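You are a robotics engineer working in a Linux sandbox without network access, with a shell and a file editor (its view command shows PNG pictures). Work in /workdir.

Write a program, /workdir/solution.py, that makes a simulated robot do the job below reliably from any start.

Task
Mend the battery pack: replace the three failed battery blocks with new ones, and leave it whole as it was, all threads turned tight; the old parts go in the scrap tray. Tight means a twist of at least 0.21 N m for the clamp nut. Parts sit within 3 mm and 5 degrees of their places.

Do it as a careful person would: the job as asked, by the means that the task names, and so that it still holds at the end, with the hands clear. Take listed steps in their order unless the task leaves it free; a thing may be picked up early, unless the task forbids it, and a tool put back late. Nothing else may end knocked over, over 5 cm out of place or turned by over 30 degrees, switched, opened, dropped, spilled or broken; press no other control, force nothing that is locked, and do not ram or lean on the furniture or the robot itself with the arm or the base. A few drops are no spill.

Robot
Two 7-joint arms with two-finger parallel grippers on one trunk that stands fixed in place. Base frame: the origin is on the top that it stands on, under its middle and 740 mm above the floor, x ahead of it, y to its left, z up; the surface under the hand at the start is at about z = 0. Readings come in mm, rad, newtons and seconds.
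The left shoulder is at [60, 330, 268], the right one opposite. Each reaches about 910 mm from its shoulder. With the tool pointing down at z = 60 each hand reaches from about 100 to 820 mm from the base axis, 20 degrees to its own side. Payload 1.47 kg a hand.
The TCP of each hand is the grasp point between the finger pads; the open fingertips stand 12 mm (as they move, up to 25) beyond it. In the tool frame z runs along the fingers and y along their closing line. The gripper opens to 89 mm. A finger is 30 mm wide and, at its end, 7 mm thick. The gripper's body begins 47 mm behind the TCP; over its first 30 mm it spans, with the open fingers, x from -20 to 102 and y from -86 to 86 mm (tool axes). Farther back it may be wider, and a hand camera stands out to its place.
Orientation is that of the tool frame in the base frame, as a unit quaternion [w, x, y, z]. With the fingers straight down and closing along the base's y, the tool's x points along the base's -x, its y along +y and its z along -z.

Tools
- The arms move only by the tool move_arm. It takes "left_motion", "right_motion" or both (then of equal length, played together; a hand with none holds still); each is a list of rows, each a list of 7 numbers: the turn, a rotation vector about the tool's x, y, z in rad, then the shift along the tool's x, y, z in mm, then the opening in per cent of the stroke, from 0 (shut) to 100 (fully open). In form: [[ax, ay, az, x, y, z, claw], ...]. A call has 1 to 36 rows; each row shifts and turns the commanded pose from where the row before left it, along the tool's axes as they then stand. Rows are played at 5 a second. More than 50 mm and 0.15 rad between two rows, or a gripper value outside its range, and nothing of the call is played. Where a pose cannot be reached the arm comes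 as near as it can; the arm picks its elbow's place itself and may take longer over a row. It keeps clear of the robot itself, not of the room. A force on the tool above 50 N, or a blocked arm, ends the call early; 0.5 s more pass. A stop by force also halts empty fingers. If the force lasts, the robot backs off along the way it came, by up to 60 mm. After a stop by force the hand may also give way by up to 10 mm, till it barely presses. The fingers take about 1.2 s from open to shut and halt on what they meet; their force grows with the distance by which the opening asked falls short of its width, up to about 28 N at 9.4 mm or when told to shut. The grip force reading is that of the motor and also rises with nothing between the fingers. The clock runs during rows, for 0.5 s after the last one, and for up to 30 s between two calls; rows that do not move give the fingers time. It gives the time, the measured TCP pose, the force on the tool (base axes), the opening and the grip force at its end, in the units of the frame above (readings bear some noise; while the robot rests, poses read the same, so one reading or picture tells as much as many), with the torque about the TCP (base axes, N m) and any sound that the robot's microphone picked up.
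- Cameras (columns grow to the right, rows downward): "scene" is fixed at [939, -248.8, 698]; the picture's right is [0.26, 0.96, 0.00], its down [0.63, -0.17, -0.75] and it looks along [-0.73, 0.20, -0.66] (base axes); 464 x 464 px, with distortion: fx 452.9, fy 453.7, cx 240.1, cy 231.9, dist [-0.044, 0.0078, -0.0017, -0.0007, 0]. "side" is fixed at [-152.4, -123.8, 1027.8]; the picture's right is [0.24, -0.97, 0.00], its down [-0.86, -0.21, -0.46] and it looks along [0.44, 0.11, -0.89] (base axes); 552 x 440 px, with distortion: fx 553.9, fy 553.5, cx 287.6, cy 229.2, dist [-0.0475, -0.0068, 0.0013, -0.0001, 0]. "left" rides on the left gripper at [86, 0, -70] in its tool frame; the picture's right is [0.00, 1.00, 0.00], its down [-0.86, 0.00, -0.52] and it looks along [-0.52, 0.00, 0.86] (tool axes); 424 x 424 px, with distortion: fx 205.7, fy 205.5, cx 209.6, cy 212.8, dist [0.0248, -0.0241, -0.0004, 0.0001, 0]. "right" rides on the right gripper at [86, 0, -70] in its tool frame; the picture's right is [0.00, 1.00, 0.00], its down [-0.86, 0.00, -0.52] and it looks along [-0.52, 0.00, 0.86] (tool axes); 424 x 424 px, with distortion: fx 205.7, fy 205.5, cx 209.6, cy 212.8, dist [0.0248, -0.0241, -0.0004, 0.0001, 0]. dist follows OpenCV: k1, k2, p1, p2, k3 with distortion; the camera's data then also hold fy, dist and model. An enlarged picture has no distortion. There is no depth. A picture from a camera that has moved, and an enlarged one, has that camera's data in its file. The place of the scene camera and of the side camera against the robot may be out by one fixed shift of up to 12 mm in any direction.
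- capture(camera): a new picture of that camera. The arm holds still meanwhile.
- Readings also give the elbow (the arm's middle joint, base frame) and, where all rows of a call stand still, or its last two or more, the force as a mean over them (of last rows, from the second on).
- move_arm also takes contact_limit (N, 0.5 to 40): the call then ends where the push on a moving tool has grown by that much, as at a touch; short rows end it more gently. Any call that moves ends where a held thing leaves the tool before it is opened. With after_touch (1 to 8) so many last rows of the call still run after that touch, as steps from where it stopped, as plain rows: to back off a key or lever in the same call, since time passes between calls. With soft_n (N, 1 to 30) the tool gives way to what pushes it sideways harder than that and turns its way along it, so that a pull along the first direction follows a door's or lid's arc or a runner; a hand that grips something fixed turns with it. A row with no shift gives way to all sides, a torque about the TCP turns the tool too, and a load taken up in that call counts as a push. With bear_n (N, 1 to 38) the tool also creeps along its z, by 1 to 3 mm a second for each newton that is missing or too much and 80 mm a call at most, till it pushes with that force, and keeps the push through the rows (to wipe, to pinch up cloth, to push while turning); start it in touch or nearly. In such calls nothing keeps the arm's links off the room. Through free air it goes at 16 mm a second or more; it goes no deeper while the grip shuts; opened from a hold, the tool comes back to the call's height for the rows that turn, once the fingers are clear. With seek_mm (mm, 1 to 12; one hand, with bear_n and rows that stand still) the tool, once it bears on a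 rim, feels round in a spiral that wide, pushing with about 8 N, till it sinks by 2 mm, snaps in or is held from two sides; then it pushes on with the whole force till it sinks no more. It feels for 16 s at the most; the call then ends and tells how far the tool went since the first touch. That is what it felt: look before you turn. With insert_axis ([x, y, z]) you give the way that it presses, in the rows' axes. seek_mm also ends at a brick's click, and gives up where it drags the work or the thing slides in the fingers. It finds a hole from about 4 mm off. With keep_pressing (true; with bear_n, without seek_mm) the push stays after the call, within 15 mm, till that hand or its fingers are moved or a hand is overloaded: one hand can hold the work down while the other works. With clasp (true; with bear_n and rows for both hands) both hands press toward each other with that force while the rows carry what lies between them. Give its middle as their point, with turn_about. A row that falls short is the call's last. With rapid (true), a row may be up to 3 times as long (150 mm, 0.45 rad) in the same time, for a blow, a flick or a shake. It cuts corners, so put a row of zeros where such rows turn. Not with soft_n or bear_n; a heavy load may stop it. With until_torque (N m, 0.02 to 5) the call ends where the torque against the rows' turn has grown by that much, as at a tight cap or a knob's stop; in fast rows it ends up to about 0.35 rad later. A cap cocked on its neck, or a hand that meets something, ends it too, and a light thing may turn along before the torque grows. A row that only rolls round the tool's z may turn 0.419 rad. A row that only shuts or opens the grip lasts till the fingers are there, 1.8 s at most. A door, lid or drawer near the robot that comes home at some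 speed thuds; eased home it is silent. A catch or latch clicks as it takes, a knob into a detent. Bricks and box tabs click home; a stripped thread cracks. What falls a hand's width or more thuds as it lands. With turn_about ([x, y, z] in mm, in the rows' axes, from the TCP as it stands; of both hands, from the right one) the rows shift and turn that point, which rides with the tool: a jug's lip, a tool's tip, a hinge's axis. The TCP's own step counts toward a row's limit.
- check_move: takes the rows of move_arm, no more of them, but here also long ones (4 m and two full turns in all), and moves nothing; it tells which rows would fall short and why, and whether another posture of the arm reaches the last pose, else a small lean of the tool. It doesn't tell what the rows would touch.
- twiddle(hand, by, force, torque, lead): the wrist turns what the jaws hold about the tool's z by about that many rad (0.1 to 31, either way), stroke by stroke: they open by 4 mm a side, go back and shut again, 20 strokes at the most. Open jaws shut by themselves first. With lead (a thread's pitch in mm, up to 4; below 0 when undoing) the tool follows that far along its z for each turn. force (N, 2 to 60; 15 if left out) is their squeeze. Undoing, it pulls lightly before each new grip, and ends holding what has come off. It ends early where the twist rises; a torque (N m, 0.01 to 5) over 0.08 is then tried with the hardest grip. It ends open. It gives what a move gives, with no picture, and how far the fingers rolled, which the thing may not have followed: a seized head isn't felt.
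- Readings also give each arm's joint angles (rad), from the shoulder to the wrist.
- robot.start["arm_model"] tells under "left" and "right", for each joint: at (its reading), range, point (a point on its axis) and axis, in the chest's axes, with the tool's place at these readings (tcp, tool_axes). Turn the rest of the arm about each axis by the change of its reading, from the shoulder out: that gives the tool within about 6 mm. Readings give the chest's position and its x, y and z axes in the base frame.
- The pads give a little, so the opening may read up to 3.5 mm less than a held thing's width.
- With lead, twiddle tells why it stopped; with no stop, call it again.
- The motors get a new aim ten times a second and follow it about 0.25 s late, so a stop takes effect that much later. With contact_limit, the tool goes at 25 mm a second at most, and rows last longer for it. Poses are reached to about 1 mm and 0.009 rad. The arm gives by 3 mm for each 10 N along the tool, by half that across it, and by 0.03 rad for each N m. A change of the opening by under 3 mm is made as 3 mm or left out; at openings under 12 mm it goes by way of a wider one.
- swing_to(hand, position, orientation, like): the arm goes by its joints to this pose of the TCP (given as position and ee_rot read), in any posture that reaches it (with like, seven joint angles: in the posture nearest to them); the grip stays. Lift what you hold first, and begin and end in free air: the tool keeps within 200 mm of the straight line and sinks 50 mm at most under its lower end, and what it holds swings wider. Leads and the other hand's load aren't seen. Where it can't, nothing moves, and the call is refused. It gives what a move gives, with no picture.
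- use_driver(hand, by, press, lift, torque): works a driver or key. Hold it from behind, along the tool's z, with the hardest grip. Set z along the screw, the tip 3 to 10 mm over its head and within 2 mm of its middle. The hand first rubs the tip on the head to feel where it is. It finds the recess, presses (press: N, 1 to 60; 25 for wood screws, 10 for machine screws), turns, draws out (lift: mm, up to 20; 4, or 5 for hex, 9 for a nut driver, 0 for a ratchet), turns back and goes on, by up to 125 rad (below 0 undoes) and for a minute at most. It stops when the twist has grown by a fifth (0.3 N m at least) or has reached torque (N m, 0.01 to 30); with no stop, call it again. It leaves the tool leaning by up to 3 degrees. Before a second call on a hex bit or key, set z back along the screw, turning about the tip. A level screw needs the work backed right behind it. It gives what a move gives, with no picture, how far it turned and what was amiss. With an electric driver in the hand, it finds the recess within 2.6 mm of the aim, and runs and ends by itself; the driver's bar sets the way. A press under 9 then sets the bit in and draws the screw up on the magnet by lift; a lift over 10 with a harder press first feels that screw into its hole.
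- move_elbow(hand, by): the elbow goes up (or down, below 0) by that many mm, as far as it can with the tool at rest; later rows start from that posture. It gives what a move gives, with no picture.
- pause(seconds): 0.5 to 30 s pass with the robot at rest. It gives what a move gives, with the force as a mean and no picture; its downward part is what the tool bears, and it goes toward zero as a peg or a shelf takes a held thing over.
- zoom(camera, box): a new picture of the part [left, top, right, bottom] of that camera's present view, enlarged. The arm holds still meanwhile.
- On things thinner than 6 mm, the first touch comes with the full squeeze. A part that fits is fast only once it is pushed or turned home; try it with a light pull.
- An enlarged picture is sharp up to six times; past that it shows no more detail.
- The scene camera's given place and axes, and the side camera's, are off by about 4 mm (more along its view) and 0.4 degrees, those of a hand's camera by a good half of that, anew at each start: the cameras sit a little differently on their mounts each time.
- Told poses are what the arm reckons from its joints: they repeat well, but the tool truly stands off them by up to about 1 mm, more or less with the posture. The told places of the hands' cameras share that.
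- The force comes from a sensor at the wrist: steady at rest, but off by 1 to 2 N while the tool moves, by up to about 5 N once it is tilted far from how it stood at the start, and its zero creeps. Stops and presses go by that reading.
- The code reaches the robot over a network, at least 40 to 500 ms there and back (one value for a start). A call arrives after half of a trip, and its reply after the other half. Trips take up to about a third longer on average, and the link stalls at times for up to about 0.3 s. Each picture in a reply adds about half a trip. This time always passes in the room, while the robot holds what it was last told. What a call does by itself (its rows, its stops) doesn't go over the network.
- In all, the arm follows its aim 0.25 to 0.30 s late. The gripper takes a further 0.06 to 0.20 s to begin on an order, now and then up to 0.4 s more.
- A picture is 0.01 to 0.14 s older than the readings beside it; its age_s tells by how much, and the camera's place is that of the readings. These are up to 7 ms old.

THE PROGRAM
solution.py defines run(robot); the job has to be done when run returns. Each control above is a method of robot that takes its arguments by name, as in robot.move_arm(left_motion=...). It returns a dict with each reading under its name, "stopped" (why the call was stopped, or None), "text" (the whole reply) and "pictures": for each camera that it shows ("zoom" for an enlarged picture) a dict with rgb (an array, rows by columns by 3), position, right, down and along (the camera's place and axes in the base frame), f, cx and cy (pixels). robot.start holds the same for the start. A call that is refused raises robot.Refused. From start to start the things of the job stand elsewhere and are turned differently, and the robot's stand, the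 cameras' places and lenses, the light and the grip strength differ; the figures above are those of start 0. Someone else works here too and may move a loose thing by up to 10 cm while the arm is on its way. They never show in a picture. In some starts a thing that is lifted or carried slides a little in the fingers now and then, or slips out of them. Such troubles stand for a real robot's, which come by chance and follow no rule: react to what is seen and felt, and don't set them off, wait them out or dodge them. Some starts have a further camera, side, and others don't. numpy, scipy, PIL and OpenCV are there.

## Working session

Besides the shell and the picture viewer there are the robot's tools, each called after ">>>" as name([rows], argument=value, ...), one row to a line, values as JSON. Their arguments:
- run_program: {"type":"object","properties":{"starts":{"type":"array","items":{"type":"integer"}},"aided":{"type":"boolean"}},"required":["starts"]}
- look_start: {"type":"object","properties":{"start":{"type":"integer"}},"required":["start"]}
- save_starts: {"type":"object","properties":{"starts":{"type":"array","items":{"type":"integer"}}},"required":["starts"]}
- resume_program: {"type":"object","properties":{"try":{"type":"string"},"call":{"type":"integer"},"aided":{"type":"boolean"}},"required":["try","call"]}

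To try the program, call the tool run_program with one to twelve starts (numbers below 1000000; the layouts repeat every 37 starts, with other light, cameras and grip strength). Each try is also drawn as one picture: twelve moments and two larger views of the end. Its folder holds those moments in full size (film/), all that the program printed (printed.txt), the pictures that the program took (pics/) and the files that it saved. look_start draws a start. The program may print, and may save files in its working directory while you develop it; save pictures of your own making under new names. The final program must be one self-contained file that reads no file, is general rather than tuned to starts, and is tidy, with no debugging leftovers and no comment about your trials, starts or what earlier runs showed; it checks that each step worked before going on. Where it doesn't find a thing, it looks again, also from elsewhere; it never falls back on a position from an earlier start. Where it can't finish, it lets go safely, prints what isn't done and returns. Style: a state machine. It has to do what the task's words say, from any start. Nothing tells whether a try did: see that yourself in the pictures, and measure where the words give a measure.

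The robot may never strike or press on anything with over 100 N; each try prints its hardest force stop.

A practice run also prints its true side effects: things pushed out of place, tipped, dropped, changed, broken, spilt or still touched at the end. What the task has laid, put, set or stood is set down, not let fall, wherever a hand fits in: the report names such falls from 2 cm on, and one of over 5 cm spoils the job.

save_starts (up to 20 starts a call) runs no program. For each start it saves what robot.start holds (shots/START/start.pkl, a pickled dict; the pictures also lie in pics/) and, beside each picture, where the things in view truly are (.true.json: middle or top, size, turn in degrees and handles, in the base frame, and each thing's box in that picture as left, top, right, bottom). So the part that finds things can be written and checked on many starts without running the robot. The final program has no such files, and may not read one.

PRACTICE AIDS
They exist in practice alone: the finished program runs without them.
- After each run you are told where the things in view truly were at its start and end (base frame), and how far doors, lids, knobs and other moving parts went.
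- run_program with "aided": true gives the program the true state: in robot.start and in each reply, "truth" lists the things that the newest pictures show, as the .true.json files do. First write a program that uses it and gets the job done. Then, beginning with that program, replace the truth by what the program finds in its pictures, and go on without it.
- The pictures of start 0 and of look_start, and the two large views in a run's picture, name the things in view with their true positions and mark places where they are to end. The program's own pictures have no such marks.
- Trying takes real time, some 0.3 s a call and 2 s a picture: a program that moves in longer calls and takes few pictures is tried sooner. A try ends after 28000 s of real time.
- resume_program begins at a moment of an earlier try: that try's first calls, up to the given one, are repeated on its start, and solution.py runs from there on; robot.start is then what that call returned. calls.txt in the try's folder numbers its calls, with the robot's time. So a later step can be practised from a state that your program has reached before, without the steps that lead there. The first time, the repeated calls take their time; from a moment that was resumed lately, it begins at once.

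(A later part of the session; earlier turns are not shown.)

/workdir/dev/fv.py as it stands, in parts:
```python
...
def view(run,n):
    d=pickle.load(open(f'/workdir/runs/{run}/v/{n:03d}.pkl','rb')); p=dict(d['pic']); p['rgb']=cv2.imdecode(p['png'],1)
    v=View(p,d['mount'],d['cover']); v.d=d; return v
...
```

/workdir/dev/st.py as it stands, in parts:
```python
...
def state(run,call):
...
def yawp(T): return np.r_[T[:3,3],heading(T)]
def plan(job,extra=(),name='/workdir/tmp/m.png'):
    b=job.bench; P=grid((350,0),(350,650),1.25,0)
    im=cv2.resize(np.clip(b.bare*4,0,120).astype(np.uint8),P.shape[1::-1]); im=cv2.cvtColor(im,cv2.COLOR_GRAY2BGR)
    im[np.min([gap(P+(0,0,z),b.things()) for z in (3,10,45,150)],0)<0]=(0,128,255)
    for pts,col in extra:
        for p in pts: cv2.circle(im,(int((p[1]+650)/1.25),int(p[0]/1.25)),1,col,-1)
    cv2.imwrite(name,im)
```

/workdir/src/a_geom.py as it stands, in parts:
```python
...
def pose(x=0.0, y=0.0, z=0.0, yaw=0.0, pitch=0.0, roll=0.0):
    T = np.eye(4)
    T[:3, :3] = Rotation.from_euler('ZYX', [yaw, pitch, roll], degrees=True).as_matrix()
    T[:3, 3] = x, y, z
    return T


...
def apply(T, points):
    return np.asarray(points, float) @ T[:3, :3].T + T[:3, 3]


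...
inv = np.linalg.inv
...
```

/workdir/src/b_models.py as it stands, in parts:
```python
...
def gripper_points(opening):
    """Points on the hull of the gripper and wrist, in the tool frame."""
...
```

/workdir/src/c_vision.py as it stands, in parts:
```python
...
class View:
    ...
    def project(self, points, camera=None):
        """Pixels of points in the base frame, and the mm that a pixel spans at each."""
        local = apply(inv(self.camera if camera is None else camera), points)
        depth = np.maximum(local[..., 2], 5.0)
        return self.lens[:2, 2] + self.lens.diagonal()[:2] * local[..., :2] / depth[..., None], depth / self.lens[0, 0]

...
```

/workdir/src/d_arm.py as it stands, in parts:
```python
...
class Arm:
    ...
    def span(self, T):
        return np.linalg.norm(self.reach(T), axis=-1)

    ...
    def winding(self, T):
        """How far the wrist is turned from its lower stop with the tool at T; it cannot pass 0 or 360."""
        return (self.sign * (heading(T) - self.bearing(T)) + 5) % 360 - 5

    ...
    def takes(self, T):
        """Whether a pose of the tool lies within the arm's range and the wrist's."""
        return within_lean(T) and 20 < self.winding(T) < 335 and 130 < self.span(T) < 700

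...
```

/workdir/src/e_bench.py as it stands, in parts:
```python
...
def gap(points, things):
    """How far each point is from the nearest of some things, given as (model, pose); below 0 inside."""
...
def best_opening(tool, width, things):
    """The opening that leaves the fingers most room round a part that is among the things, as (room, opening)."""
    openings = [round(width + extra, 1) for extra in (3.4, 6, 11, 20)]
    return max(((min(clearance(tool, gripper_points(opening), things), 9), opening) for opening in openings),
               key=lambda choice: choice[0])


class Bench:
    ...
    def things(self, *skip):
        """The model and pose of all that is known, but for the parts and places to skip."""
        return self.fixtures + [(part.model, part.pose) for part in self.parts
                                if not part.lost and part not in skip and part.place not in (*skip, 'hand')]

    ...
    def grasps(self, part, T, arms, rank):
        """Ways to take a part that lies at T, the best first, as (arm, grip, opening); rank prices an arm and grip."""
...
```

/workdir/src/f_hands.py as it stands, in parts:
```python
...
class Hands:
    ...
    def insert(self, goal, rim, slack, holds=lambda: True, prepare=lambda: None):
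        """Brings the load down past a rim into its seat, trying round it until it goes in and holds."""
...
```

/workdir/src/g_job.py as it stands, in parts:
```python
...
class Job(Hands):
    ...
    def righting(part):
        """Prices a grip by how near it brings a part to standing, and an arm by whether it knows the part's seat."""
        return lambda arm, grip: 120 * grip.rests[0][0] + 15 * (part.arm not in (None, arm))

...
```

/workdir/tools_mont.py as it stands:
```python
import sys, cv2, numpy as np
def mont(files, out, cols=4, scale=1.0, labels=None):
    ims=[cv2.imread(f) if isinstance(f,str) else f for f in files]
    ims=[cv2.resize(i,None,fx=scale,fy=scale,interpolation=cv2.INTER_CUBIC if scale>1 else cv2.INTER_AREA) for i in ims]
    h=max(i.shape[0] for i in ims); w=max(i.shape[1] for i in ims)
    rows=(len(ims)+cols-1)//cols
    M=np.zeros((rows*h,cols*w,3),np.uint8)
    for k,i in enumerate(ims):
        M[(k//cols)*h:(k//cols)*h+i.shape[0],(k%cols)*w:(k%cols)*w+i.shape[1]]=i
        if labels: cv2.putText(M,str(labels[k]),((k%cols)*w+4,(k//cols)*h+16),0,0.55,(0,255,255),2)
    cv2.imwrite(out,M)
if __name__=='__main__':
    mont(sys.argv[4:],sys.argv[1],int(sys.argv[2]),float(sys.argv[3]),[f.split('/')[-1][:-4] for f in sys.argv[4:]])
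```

```bash
cd /workdir && awk '/=== fit_bar clamp bar call 675/{p=1} p' runs/038_start81/log.txt | cut -c1-200 | sed -n '1,26p';  awk '/=== fit_bar clamp bar call 772/{p=1} p' runs/038_start81/log.txt | cut -c1-200 | sed -n '1,26p'; cat dev/st.py
```

```text
=== fit_bar clamp bar call 675 t 1512
   GRIP right clamp bar table cost0 width12.0 open32 steps0 tool[195.34  63.53  35.   -89.99] lean0 wind161
677 1520.0 r travel/fly n24  p[195.8, 126.4, 94.8] y-90.2 j-17 F[-0.1 -0.7  0.1] T-0.02 w32.0
   FIT close_in/sight v152 CLAMP_BAR q0.84 d[ 0.51 -0.36  0.   -0.    0.   -0.02] err[-0.3   0.03  0.  ] dyaw-0.0 tilt0  
679 1522.5 r travel/fly n3  p[195.3, 63.2, 106.3] y-90.2 j-19 F[ 0.2 -0.6 -0.2] T-0.02 w32.0
680 1525.2 r close_in/advance n5 [4] p[195.3, 62.9, 66.5] y-90.2 j-19 F[-0.5 -0.6  0.3] T-0.02 w31.7
   FIT close_in/sight v153 CLAMP_BAR q0.89 d[ 0.   -0.12 -0.25  0.   -0.   -0.08] err[-0.54 -0.47 -0.25] dyaw-0.1 tilt0  
682 1528.6 r close_in/advance n4 [4] p[195.6, 63.4, 35.2] y-90.2 j-19 F[-0.2 -0.9  0.1] T-0.02 w31.7
   FIT close_in/sight v154 CLAMP_BAR q0.00 d[ 0.   -0.09  0.02 -0.   -0.   -0.07] err[-0.57 -0.47  0.02] dyaw-0.1 tilt0  
   FIT close_in/sight v154 CLAMP_BAR q0.81 d[ 0.   -0.63  0.   -0.   -0.   -0.37] err[-0.6  -8.62  0.  ] dyaw-0.0 tilt0  
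684 1531.5 r squeeze/set_fingers n1  p[195.6, 63.5, 35.2] y-90.2 j-19 F[-0.3 -0.8  0.5] T-0.02 w12.1
685 1534.2 r rise/fly n8  p[195.5, 63.1, 131.2] y-90.2 j-19 F[ 0.1 -0.4 -1.3] T-0.02 w12.1
686 1536.5 r travel/fly n5  p[315.8, 54.7, 144.5] y-89.7 j-34 F[-0.6 -1.2 -1. ] T-0.02 w12.1
687 1540.2 r feel_load/advance n13 [4] p[315.3, 54.9, 121.4] y-89.7 j-35 F[ 0.3 -0.6  0.1] T-0.02 w12.1 stopped in row 13 (right hand): touch
688 1541.6 r rise/fly n2  p[315.2, 54.1, 145.0] y-89.7 j-34 F[-0.2 -0.7 -1.4] T-0.02 w12.1
   FEEL_LOAD [-8.12  0.    0.43 -0.    0.24  0.  ]
689 1543.1 r travel/fly n2  p[315.4, 47.6, 144.5] y-89.7 j-35 F[ 0.  -0.9 -0.6] T-0.01 w12.1
690 1546.0 r insert/advance n18 [4] p[315.8, 48.2, 121.4] y-89.7 j-35 F[ 0.2 -0.9  0.4] T-0.02 w12.1 stopped in row 8 (right hand): touch
691 1547.5 r rise/fly n2  p[315.6, 47.2, 144.8] y-89.7 j-35 F[-0.1 -0.7 -1.2] T-0.03 w12.1
692 1549.0 r travel/fly n2  p[315.1, 48.8, 145.5] y-89.7 j-35 F[ 0.3 -0.6 -1. ] T-0.02 w12.1
693 1551.9 r insert/advance n18 [4] p[316.2, 50.0, 121.3] y-89.7 j-35 F[-0.3 -0.8 -0.1] T-0.01 w12.1 stopped in row 8 (right hand): touch
694 1553.5 r rise/fly n2  p[315.4, 48.8, 144.9] y-89.7 j-35 F[ 0.4 -0.9 -0.9] T-0.02 w12.1
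695 1555.1 r travel/fly n2  p[316.0, 47.4, 145.5] y-89.7 j-35 F[ 0.2 -0.6 -1. ] T-0.02 w12.1
696 1556.5 r advance/fly n1  p[315.8, 46.3, 145.0] y-89.7 j-35 F[ 0.2 -1.  -0.7] T-0.02 w12.1
697 1559.3 r insert/advance n18 [4] p[315.6, 47.9, 121.3] y-89.9 j-34 F[-0.3 -0.7  0.3] T0.0 w12.1 stopped in row 8 (right hand): touch
698 1560.8 r rise/fly n2  p[314.9, 46.7, 145.6] y-89.9 j-34 F[ 0.1 -0.9 -1. ] T-0.03 w12.1
=== fit_bar clamp bar call 772 t 1731
   GRIP right clamp bar table cost0 width12.0 open32 steps0 tool[195.47  64.28  35.   -89.88] lean0 wind161
774 1738.5 r travel/fly n24  p[195.4, 127.4, 94.7] y-89.6 j-19 F[-0.1 -0.9  0.3] T-0.02 w32.4
   FIT close_in/sight v172 CLAMP_BAR q0.87 d[ 0.84  0.16  0.    0.    0.   -0.  ] err[0.3  0.11 0.  ] dyaw0.1 tilt0  
776 1741.2 r travel/fly n3  p[195.6, 63.8, 106.8] y-89.7 j-19 F[ 0.  -0.9  0.2] T-0.02 w32.4
777 1743.9 r close_in/advance n5 [4] p[195.2, 64.2, 67.0] y-89.7 j-21 F[ 0.  -0.6  0.1] T-0.01 w32.4
   FIT close_in/sight v173 CLAMP_BAR q0.86 d[-0.    0.27  0.05 -0.    0.   -0.03] err[ 0.2  -0.72  0.05] dyaw0.1 tilt0  
779 1747.3 r close_in/advance n4 [4] p[195.4, 64.7, 35.1] y-89.7 j-22 F[-0.1 -0.6  0.2] T-0.01 w32.4
   FIT close_in/sight v174 CLAMP_BAR q0.14 d[-0.    0.27  0.03  0.   -0.   -0.01] err[ 0.2  -0.72  0.03] dyaw0.1 tilt0  
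   FIT close_in/sight v174 CLAMP_BAR q0.00 d[ 0.   -1.03  0.02 -0.   -0.   -0.04] err[ 0.24 -8.38  0.02] dyaw0.1 tilt0  
   LIKE close_in/sight v[174] CLAMP_BAR at[195.47  64.28  12.  ] tilt0 match0.99 gain0.99 err[ 0.47 -0.72  0.  ] dyaw0.1 tilt0
781 1750.1 r squeeze/set_fingers n1  p[195.4, 64.5, 35.0] y-89.7 j-22 F[-0.1 -0.6  0.4] T-0.02 w12.1
782 1753.0 r rise/fly n8  p[195.5, 64.3, 130.9] y-89.7 j-19 F[-0.1 -1.2 -1. ] T-0.01 w12.1
783 1755.1 r travel/fly n5  p[316.4, 46.4, 145.7] y-90.2 j-35 F[-0.1 -0.7 -0.5] T-0.02 w12.1
784 1756.4 r advance/fly n1  p[315.4, 45.9, 145.3] y-90.2 j-35 F[-0.2 -0.7 -0.2] T-0.02 w12.1
785 1760.5 r feel_load/advance n13 [4] p[315.2, 47.4, 121.2] y-89.6 j-36 F[ 0.2 -0.5 -0.4] T-0.02 w12.1 stopped in row 13 (right hand): touch
786 1762.0 r rise/fly n2  p[315.2, 46.1, 145.1] y-89.6 j-36 F[-0.1 -1.  -1.1] T-0.02 w12.1
   FEEL_LOAD [-0.22  0.    0.2   0.   -0.24  0.  ]
787 1763.4 r travel/fly n1  p[315.8, 40.0, 144.6] y-89.7 j-36 F[ 0.  -0.5 -0.8] T-0.02 w12.1
788 1768.4 r insert/advance n18 [4] p[315.3, 40.9, 103.1] y-89.7 j-37 F[-0.3 -1.   0. ] T-0.06 w12.1 stopped in row 18 (right hand): touch
789 1770.2 r let_go/set_fingers n1  p[315.3, 40.9, 103.0] y-89.7 j-37 F[-0.  -0.9  0.5] T-0.02 w23.2
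790 1772.0 r rise/fly n3  p[315.0, 39.7, 132.8] y-89.7 j-36 F[ 0.1 -0.7  0. ] T-0.03 w23.2
791 1773.7 r touch/set_fingers n1  p[315.2, 39.8, 133.0] y-89.7 j-36 F[-0.2 -0.8  0.1] T-0.03 w0.0
792 1775.2 r travel/fly n2  p[314.6, 39.7, 135.2] y-89.7 j-36 F[ 0.1 -0.5  0.3] T-0.02 w0.0
793 1777.5 r touch/advance n3 [4] p[315.1, 39.9, 116.3] y-89.7 j-36 F[-0.1 -0.9  1.6] T-0.01 w0.0 stopped in row 3 (right hand): touch
   TOUCH -0.7
"""offline: load a pickled job state with the current source"""
import sys,glob,pickle,types
src=''.join(open(f).read() for f in sorted(glob.glob('/workdir/src/*.py')))
M=types.ModuleType('m'); exec(compile(src,'src','exec'),M.__dict__); globals().update({k:v for k,v in M.__dict__.items() if not k.startswith('__')})
np.set_printoptions(precision=2,suppress=True,linewidth=200)
class U(pickle.Unpickler):
    def persistent_load(s,k): return None if k=='robot' else getattr(M,k)
def state(run,call):
    job=U(open(f'/workdir/runs/{run}/state_{call}.pkl','rb')).load()
    for arm in job.arms:
        for k,v in dict(barred=[],popped=False).items(): arm.__dict__.setdefault(k,v)
        if not hasattr(arm,'joints'):
            first=U(open(f'/workdir/runs/{run.replace("034_start12","025_start12")}/state_0.pkl','rb')).load().arms[arm.side=='right']
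            arm.joints,arm.first_pose=first.readings['arm_model'][arm.side],first.pose
    if len(job.bench.fixtures)==4:
        job.bench.fixtures[3:3]=[(WALL,pose(350,side*(max(side*edge,540)+120+WALL.half[1]))) for side,edge in zip((-1,1),job.bench.top[:,1])]
    return job
def yawp(T): return np.r_[T[:3,3],heading(T)]
def plan(job,extra=(),name='/workdir/tmp/m.png'):
    b=job.bench; P=grid((350,0),(350,650),1.25,0)
    im=cv2.resize(np.clip(b.bare*4,0,120).astype(np.uint8),P.shape[1::-1]); im=cv2.cvtColor(im,cv2.COLOR_GRAY2BGR)
    im[np.min([gap(P+(0,0,z),b.things()) for z in (3,10,45,150)],0)<0]=(0,128,255)
    for pts,col in extra:
        for p in pts: cv2.circle(im,(int((p[1]+650)/1.25),int(p[0]/1.25)),1,col,-1)
    cv2.imwrite(name,im)
```

```bash
cd /workdir && cat dev/fv.py; python dev/fv.py 3 1.2 038_start81:133,134,154
```

```text
"""offline: reload views / fits of a run"""
import sys,pickle,glob
sys.path.insert(0,'/workdir'); sys.path.insert(0,'/workdir/dev')
from viz import *
def view(run,n):
    d=pickle.load(open(f'/workdir/runs/{run}/v/{n:03d}.pkl','rb')); p=dict(d['pic']); p['rgb']=cv2.imdecode(p['png'],1)
    v=View(p,d['mount'],d['cover']); v.d=d; return v
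def fits(run): return pickle.load(open(f'/workdir/runs/{run}/fits.pkl','rb'))
def show(v,model,T,s=2,span=1):
    im=draw(v,[],s); e=find_edges(v,v.camera,model,T,span)
    px=v.project(apply(T,e[:,:3]))[0]; size=np.linalg.norm(e[:,5:7],axis=1); miss=((px-e[:,3:5])*e[:,5:7]).sum(1)
    ok=(e[:,7]>0)&(abs(miss)<0.5+0.6*size)
    for p,o in zip(px,ok): cv2.circle(im,tuple((((p+0.5)*s-0.5)*16).astype(int)),20,(255,255,0) if o else (255,0,255),-1,cv2.LINE_AA,4)
    return im
if __name__=='__main__':
    ims=[];lab=[]
    for a in sys.argv[3:]:
        run,ns=a.split(':')
        for n in map(int,ns.split(',')):
            v=view(run,n); F=[f for f in fits(run) if f['views']==[n]]
            if F:
                f=F[0]; ims.append(show(v,globals()[f['model']],f['result'],float(sys.argv[2]))); lab.append(f"{run} v{n} q{f['q']:.2f}")
            else: ims.append(draw(v,[],float(sys.argv[2]))); lab.append(f'{run} v{n}')
    mont(ims,'/workdir/tmp/m.png',int(sys.argv[1]),1,lab)
```

View /workdir/tmp/m.png

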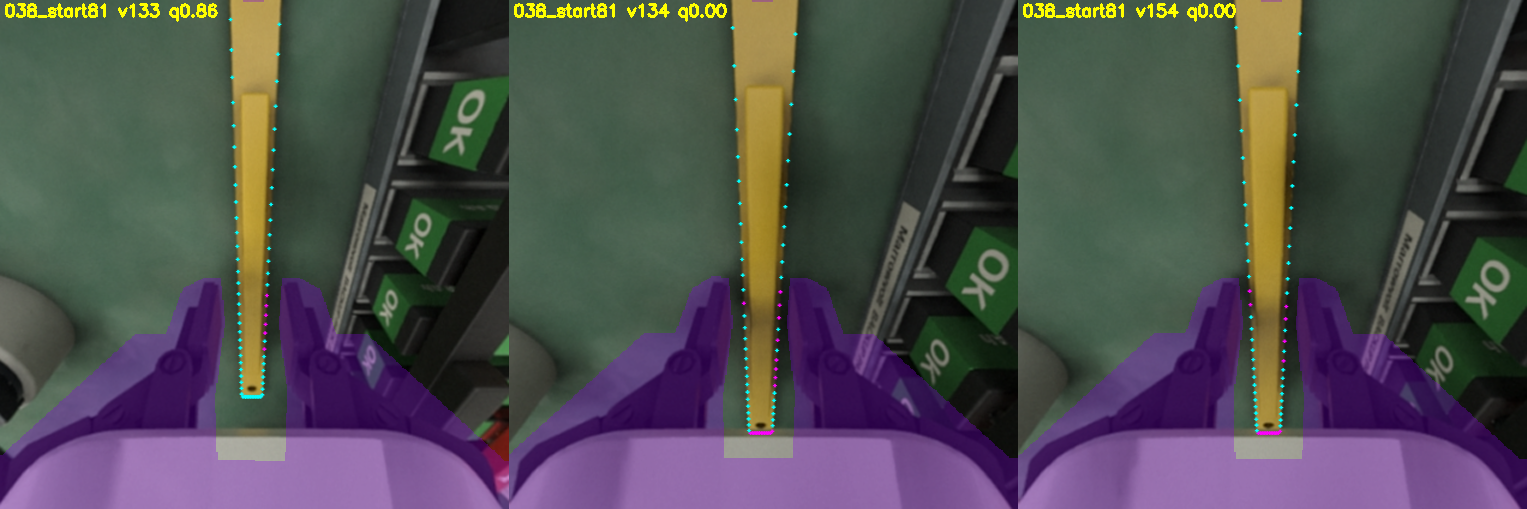

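```bash
cd /workdir && cat dev/viz.py | head -30; cat > tmp/q.py <<'EOF'
import sys; sys.path.insert(0,'dev')
from fv import *
for run,ns in (('038_start81',(133,134,154,174)),('038_start80',(33,34,35)),('037_start84',(33,34,35,36)),('038_start85',(33,34,35,36)),('038_start89',(33,34,35,36))):
  for n in ns:
    v=view(run,n); tool=v.d['tool']; C=inv(tool)@v.camera
    col=int(v.project(apply(tool,[[22,0,-47]]))[0][0,0])
    if not 3<col<420: continue
    g=v.rgb[:,col-2:col+3].mean((1,2)); sat=(v.rgb.max(2)-v.rgb.min(2))[:,col-2:col+3].mean(1)
    first=np.where(v.open[:,col]<0.5)[0]; first=first[first>200]
    # body: from the bottom up, grey pixels
    r=len(g)-6
    while r>200 and sat[r]<22 and g[r]>50: r-=1
    ray=C[:3,:3]@inv(v.lens)@[col,r,1]; p=C[:3,3]+ray*(22-C[0,3])/ray[0]
    print(run,n,v.d['side'],'f',round(v.lens[0,0]),'w',v.d['width'],'edge row',r,'mask row',first[:1],'z at x=22',p.round(1),'cam',C[:3,3].round(1))
EOF
python tmp/q.py
```

```text
import sys,pickle,glob
sys.path.insert(0,'/workdir')
import numpy as np, cv2
np.set_printoptions(precision=2,suppress=True,linewidth=200)
from tools_mont import mont
G={}
for f in sorted(glob.glob('/workdir/src/[a-c]_*.py')): exec(compile(open(f).read(),f,'exec'),globals())
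def load(p): return pickle.load(open(p+'.pkl','rb'))
def toolof(pic,h):
    q=pic['last'][h+'_ee_rot']; T=np.eye(4); T[:3,:3]=Rotation.from_quat([*q[1:],q[0]]).as_matrix(); T[:3,3]=pic['last'][h+'_position']; return T
def mkview(pic,h,mount=np.eye(4)):
    T=toolof(pic,h); return View(pic,mount,[apply(T,s) for s in gripper_solids(pic['last'][h+'_width'])])
def draw(view,items,s=2,camera=None,edges=None):
    im=cv2.resize(view.rgb[:,:,::-1].astype(np.uint8),None,fx=s,fy=s,interpolation=cv2.INTER_CUBIC)
    m=cv2.resize(view.open,None,fx=s,fy=s,interpolation=cv2.INTER_NEAREST)<0.5
    im[m]=(im[m]*0.7+np.array([70,0,40])).astype(np.uint8)
    for model,T in items:
        for ch,p in model.marks:
            uv=(view.project(apply(T,p),camera)[0].clip(-3000,3000)+0.5)*s-0.5
            cv2.polylines(im,[cv2.convexHull((uv*16).astype(np.int32))],True,(255,255,0),1,cv2.LINE_AA,4)
    if edges is not None:
        for e in edges: cv2.circle(im,tuple((((e[3:5]+0.5)*s-0.5)*16).astype(int)),16,(255,0,255),-1,cv2.LINE_AA,4)
    return im
038_start81 133 right f 206 w 32.4 edge row 363 mask row [383] z at x=22 [ 22.   -0.2 -47.2] cam [ 89.9  -0.2 -75.7]
038_start81 134 right f 206 w 32.4 edge row 363 mask row [381] z at x=22 [ 22.   -0.2 -47.8] cam [ 90.2   0.4 -76.4]
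038_start81 154 right f 206 w 31.7 edge row 363 mask row [382] z at x=22 [ 22.   -0.2 -47.4] cam [ 90.    0.2 -76.1]
038_start81 174 right f 206 w 32.4 edge row 363 mask row [382] z at x=22 [ 22.   -0.3 -47.6] cam [ 89.7   0.2 -75.8]
038_start80 33 left f 206 w 36.4 edge row 371 mask row [406] z at x=22 [ 22.   -0.1 -45.5] cam [ 82.4  -0.5 -68.8]
038_start80 34 right f 206 w 35.6 edge row 304 mask row [407] z at x=22 [ 22.    0.2 -25.2] cam [ 85.1  -1.2 -69.7]
038_start80 35 right f 206 w 36.4 edge row 369 mask row [404] z at x=22 [ 22.   -0.  -44.9] cam [ 85.5  -1.2 -70.4]
037_start84 33 right f 206 w 36.4 edge row 380 mask row [401] z at x=22 [ 22.    0.  -47.9] cam [ 87.6   0.5 -71.4]
037_start84 34 left f 206 w 36.0 edge row 303 mask row [390] z at x=22 [ 22.   -0.7 -26.9] cam [ 88.1   1.4 -73.7]
037_start84 35 left f 206 w 36.4 edge row 346 mask row [387] z at x=22 [ 22.   -0.3 -41.9] cam [ 88.1   1.3 -74.2]
037_start84 36 right f 458 w 28.3 edge row 349 mask row [] z at x=22 [ 22.    0.1 -11. ] cam [ 88.4  -0.4 -71.2]
038_start85 33 left f 206 w 36.3 edge row 372 mask row [401] z at x=22 [ 22.    0.  -45.9] cam [ 87.3  -1.3 -71. ]
038_start85 34 left f 206 w 36.3 edge row 302 mask row [404] z at x=22 [ 22.    0.3 -24.2] cam [ 87.5  -1.2 -70.6]
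038_start85 35 left f 206 w 88.7 edge row 418 mask row [402] z at x=22 [ 22.   -0.2 -54.7] cam [ 87.4  -1.3 -70.6]
038_start85 36 left f 206 w 88.7 edge row 418 mask row [402] z at x=22 [ 22.   -0.2 -54.9] cam [ 87.2  -1.6 -70.8]
038_start89 33 left f 206 w 36.5 edge row 368 mask row [399] z at x=22 [ 22.   -0.2 -45.4] cam [ 86.2   0.4 -70.9]
038_start89 34 right f 206 w 36.5 edge row 283 mask row [391] z at x=22 [ 22.    0.  -18.8] cam [ 85.9  -1.  -73. ]
038_start89 35 right f 206 w 36.5 edge row 359 mask row [391] z at x=22 [ 22.   -0.2 -45. ] cam [ 85.9  -1.  -73. ]
038_start89 36 right f 460 w 28.4 edge row 418 mask row [] z at x=22 [ 22.    0.5 -26.7] cam [ 85.9  -1.8 -73.4]
```

```bash
cd /workdir && grep -h CHART runs/038_*/log.txt runs/037_*/log.txt | cut -c1-150; cat > tmp/q.py <<'EOF'
import sys; sys.path.insert(0,'dev')
from st import *
job=state('038_start81',247)
b=job.bench
part=[p for p in job.spares if p.pose[1,3]>500][0]
print(yawp(part.pose))
for arm in job.arms[:1]:
  for g in part.model.usual_grips:
    T=part.pose@g.pose
    print(arm.side,arm.takes(T),arm.winding(T),arm.span(T),[ (round(gap(apply(T,gripper_points(28)),[t]).min(),1)) for t in b.things(part)], best_opening(T,25,b.things(part)))
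for arm,g,o in islice(b.grasps(part,part.pose,job.arms,job.righting(part)),6): print(arm.side,g.cost,yawp(part.pose@g.pose),g.rests[0][0])
plan(job)
EOF
python tmp/q.py; grep -h "rise/fly" runs/037_start76/log.txt | awk '{print $(NF)}' >/dev/null; grep -h -A1 "squeeze/set_fingers" runs/037_start76/log.txt | grep "rise/fly" | cut -c1-130
```

```text
   CHART top [   5. -615.  695.  600.] leaflet [array([ 530.97, -139.28, -109.76,   -2.  ])]
   CHART top [   5. -560.  695.  645.] leaflet [array([ 548.17,  -44.27, -109.76,   -2.  ])]
   CHART top [   5. -645.  695.  540.] leaflet [array([ 523.11,  -27.5 , -109.76,   -0.  ])]
   CHART top [   5. -560.  695.  645.] leaflet [array([ 603.11,  -10.  , -109.76,   -0.  ])]
   CHART top [   5. -510.  695.  645.] leaflet [array([ 613.11,  135.  , -109.76,   -0.  ])]
   CHART top [   5. -645.  695.  540.] leaflet [array([ 545.78,  -13.12, -109.76,   11.  ])]
   CHART top [   5. -610.  695.  595.] leaflet [array([ 593.98,   59.3 , -109.76,    2.  ])]
   CHART top [   5. -560.  695.  645.] leaflet [array([ 605.93,   93.22, -109.76,   -2.  ])]
   CHART top [   5. -645.  695.  535.] leaflet [array([ 607.8 ,  -53.16, -109.76,    2.  ])]
   CHART top [   5. -645.  695.  535.] leaflet [array([ 503.11,   85.  , -109.76,   -0.  ])]
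   CHART top [   5. -560.  695.  645.] leaflet [array([ 541.74,  -53.62, -109.76,   -4.  ])]
   CHART top [   5. -615.  695.  595.] leaflet [array([ 602.02,  -46.59, -109.76,    1.  ])]
[415.   552.5    0.    18.72]
left False 346.6470354814351 418.9644973025757 [np.float64(150.0), np.float64(150.0), np.float64(150.0), np.float64(150.0), np.float64(142.6), np.float64(150.0), np.float64(150.0), np.float64(150.0), np.float64(150.0), np.float64(150.0), np.float64(150.0), np.float64(150.0), np.float64(150.0), np.float64(150.0), np.float64(150.0), np.float64(-12.1), np.float64(150.0), np.float64(150.0), np.float64(77.4), np.float64(150.0), np.float64(150.0)] (np.float64(-11.948338381746499), 36)
left True 166.64703548143513 418.9644973025758 [np.float64(150.0), np.float64(150.0), np.float64(150.0), np.float64(150.0), np.float64(129.8), np.float64(150.0), np.float64(150.0), np.float64(150.0), np.float64(150.0), np.float64(150.0), np.float64(150.0), np.float64(150.0), np.float64(150.0), np.float64(150.0), np.float64(150.0), np.float64(-12.1), np.float64(150.0), np.float64(150.0), np.float64(77.4), np.float64(150.0), np.float64(150.0)] (np.float64(-11.948338381746499), 36)
left 33.85157300798868 [ 465.04  569.46   67.64 -161.28] 0
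left 37.30043899130631 [ 471.82  571.76   60.13 -161.28] 0
left 37.36444622733325 [ 463.57  568.96   73.43 -161.28] 0
left 40.813575111578935 [ 471.82  571.76   66.13 -161.28] 0
left 34.86770027416739 [ 364.96  535.54   67.64 -161.28] 0
left 38.74975485318621 [ 358.18  533.24   59.93 -161.28] 0
201 419.6 r rise/fly n8  p[364.4, -166.2, 158.3] y0.3 j-150 F[ 0.1 -0.2 -3.6] T0.0 w24.8
216 443.7 r rise/fly n8  p[365.9, -39.9, 158.3] y-0.1 j-138 F[-0.2 -0.2 -3.3] T0.01 w24.8
232 475.9 r rise/fly n8  p[364.5, 44.4, 157.9] y-0.1 j-127 F[-0.4 -0.3 -3.4] T0.0 w24.8
249 505.6 l rise/fly n8  p[428.2, 153.0, 158.1] y150.0 j-7 F[-0.2  0.  -3.7] T0.0 w24.8
269 538.8 l rise/fly n8  p[478.6, 43.7, 151.5] y-128.0 j86 F[ 0.  -0.3 -3.8] T0.0 w24.8
285 570.4 r rise/fly n8  p[239.3, 225.9, 150.6] y-159.2 j73 F[ 0.   0.  -3.5] T0.01 w24.8
304 607.6 l rise/fly n8  p[180.6, -64.0, 118.0] y89.7 j-18 F[-0.5 -0.2 -1.3] T0.0 w16.0
329 647.5 l rise/fly n8  p[436.0, 274.5, 125.4] y164.6 j-5 F[-0.4  0.  -1.4] T0.0 w16.0
348 677.9 l rise/fly n8  p[245.3, -46.3, 130.9] y90.0 j-27 F[-0.3  0.1 -1.4] T0.0 w12.0
373 729.2 r rise/fly n8  p[490.9, -237.0, 127.7] y119.7 j73 F[-0.2 -0.3 -0.5] T0.0 w27.6
417 821.3 l rise/fly n8  p[313.8, 159.1, 134.4] y44.3 j-104 F[-0.4  0.2 -0.8] T0.0 w27.6
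```

View /workdir/tmp/m.png

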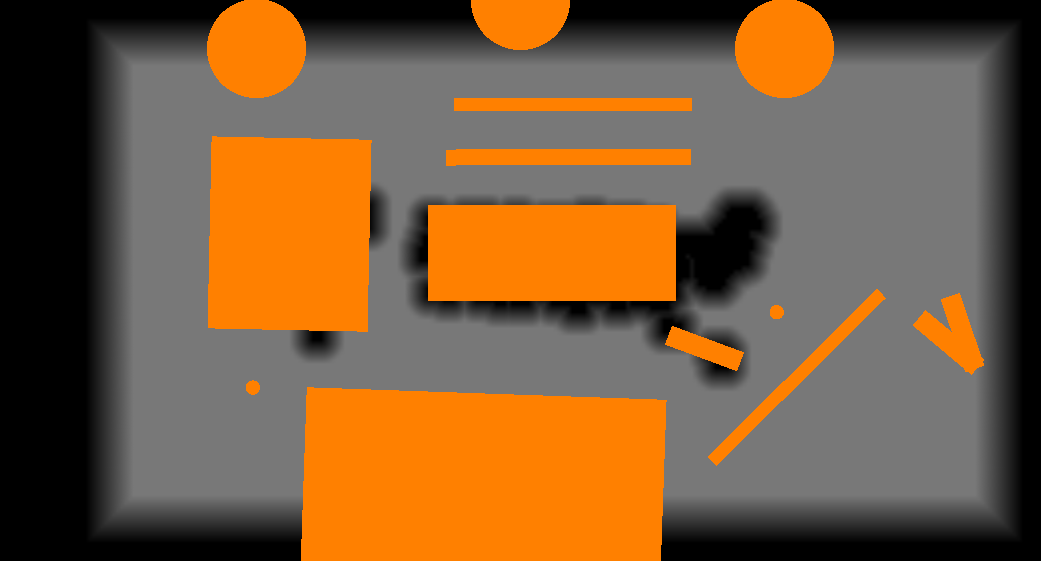

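```bash
cd /workdir && grep -h "DETECT.*NEW_BLOCK" runs/038_*/log.txt runs/037_*/log.txt | cut -c1-200; python dev/fv.py 4 0.9 038_start81:3,4,5,6; grep -n "DETECT\|overview" runs/038_start81/log.txt | head; ls dev/t*.py dev/c*.py dev/e*.py | tr '\n' ' '; ls shots | tr '\n' ' '
```

```text
   DETECT v3 NEW_BLOCK [(0.78, 205, 420, 100), (0.76, 260, 272, -60), (0.74, 378, 432, -35), (0.54, 225, 430, 137), (0.52, 315, 50, 0)]
   DETECT v3 NEW_BLOCK [(0.85, 415, 552, 19), (0.74, 435, 230, -110), (0.73, 428, 535, 50), (0.68, 298, 260, -35), (0.49, 315, 100, -4)]
   DETECT v3 NEW_BLOCK [(0.89, 185, -5, 119), (0.83, 455, 350, 6), (0.8, 345, 245, -167), (0.54, 365, 0, 0), (0.53, 368, -125, 6)]
   DETECT v3 NEW_BLOCK [(0.96, 498, 322, -42), (0.96, 488, 212, -67), (0.87, 362, 365, -92), (0.69, 470, 198, -29), (0.64, 488, 302, -10)]
   DETECT v3 NEW_BLOCK [(0.89, 478, 192, -110), (0.85, 228, 170, 81), (0.8, 412, 418, 94), (0.66, 452, 192, -73), (0.52, 250, 172, 112)]
   DETECT v3 NEW_BLOCK [(0.77, 220, 165, 94), (0.75, 328, 222, -104), (0.74, 412, 318, 106), (0.52, 390, 320, 69), (0.5, 348, 212, -135)]
   DETECT v3 NEW_BLOCK [(0.88, 480, 288, 87), (0.82, 222, 258, -54), (0.78, 358, 338, 131), (0.63, 460, 292, 56), (0.55, 338, 328, 100)]
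   DETECT v3 NEW_BLOCK [(0.87, 408, 282, -79), (0.8, 272, 298, 12), (0.8, 222, 430, 37), (0.63, 388, 270, -42), (0.58, 240, 418, 69)]
   DETECT v3 NEW_BLOCK [(0.89, 430, 155, -29), (0.83, 478, 48, 50), (0.81, 238, 225, 19), (0.61, 422, 135, 0), (0.59, 465, 65, 19)]
   DETECT v3 NEW_BLOCK [(0.86, 138, 215, -117), (0.85, 360, 252, 69), (0.82, 210, -62, -117), (0.48, 155, 200, -148), (0.46, 365, -90, 12)]
   DETECT v3 NEW_BLOCK [(0.9, 405, 272, 131), (0.87, 445, 385, 162), (0.85, 115, 60, -110), (0.6, 382, 265, 94), (0.54, 315, -22, 0)]
   DETECT v3 NEW_BLOCK [(0.83, 135, 218, 81), (0.8, 445, 352, 62), (0.78, 465, 202, -142), (0.47, 448, 215, -110), (0.46, 158, 222, 119)]
7:   DETECT v3 PACK [(0.88, 314, 32, 0), (0.3, 394, -216, -180), (0.27, 294, -216, -8), (0.2, 186, -244, -21), (0.19, 410, 128, 172)]
8:   DETECT v3 TRAY [(0.85, 296, -292, 0), (0.12, 352, 132, 65), (0.05, 272, -44, 178), (0.03, 588, -136, 121), (0.02, 568, 532, 12)]
9:   DETECT v3 NEW_BLOCK [(0.85, 415, 552, 19), (0.74, 435, 230, -110), (0.73, 428, 535, 50), (0.68, 298, 260, -35), (0.49, 315, 100, -4)]
15:   DETECT v7 PACK [(0.97, 308, 41, 0)]
31:   DETECT v16 PACK [(0.96, 318, 40, 0)]
dev/c1.py dev/c2.py dev/col.py dev/e1.py dev/e10.py dev/e11.py dev/e2.py dev/e3.py dev/e4.py dev/e5.py dev/e6.py dev/e7.py dev/e8.py dev/e9.py dev/ed.py dev/t1.py dev/t2.py dev/t3.py dev/t4.py dev/t5.py dev/t6.py dev/t7.py dev/t8.py dev/t9.py dev/truthscene.py 0 1 10 11 12 13 14 15 16 17 18 19 2 3 4 5 6 7 8 9 
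```

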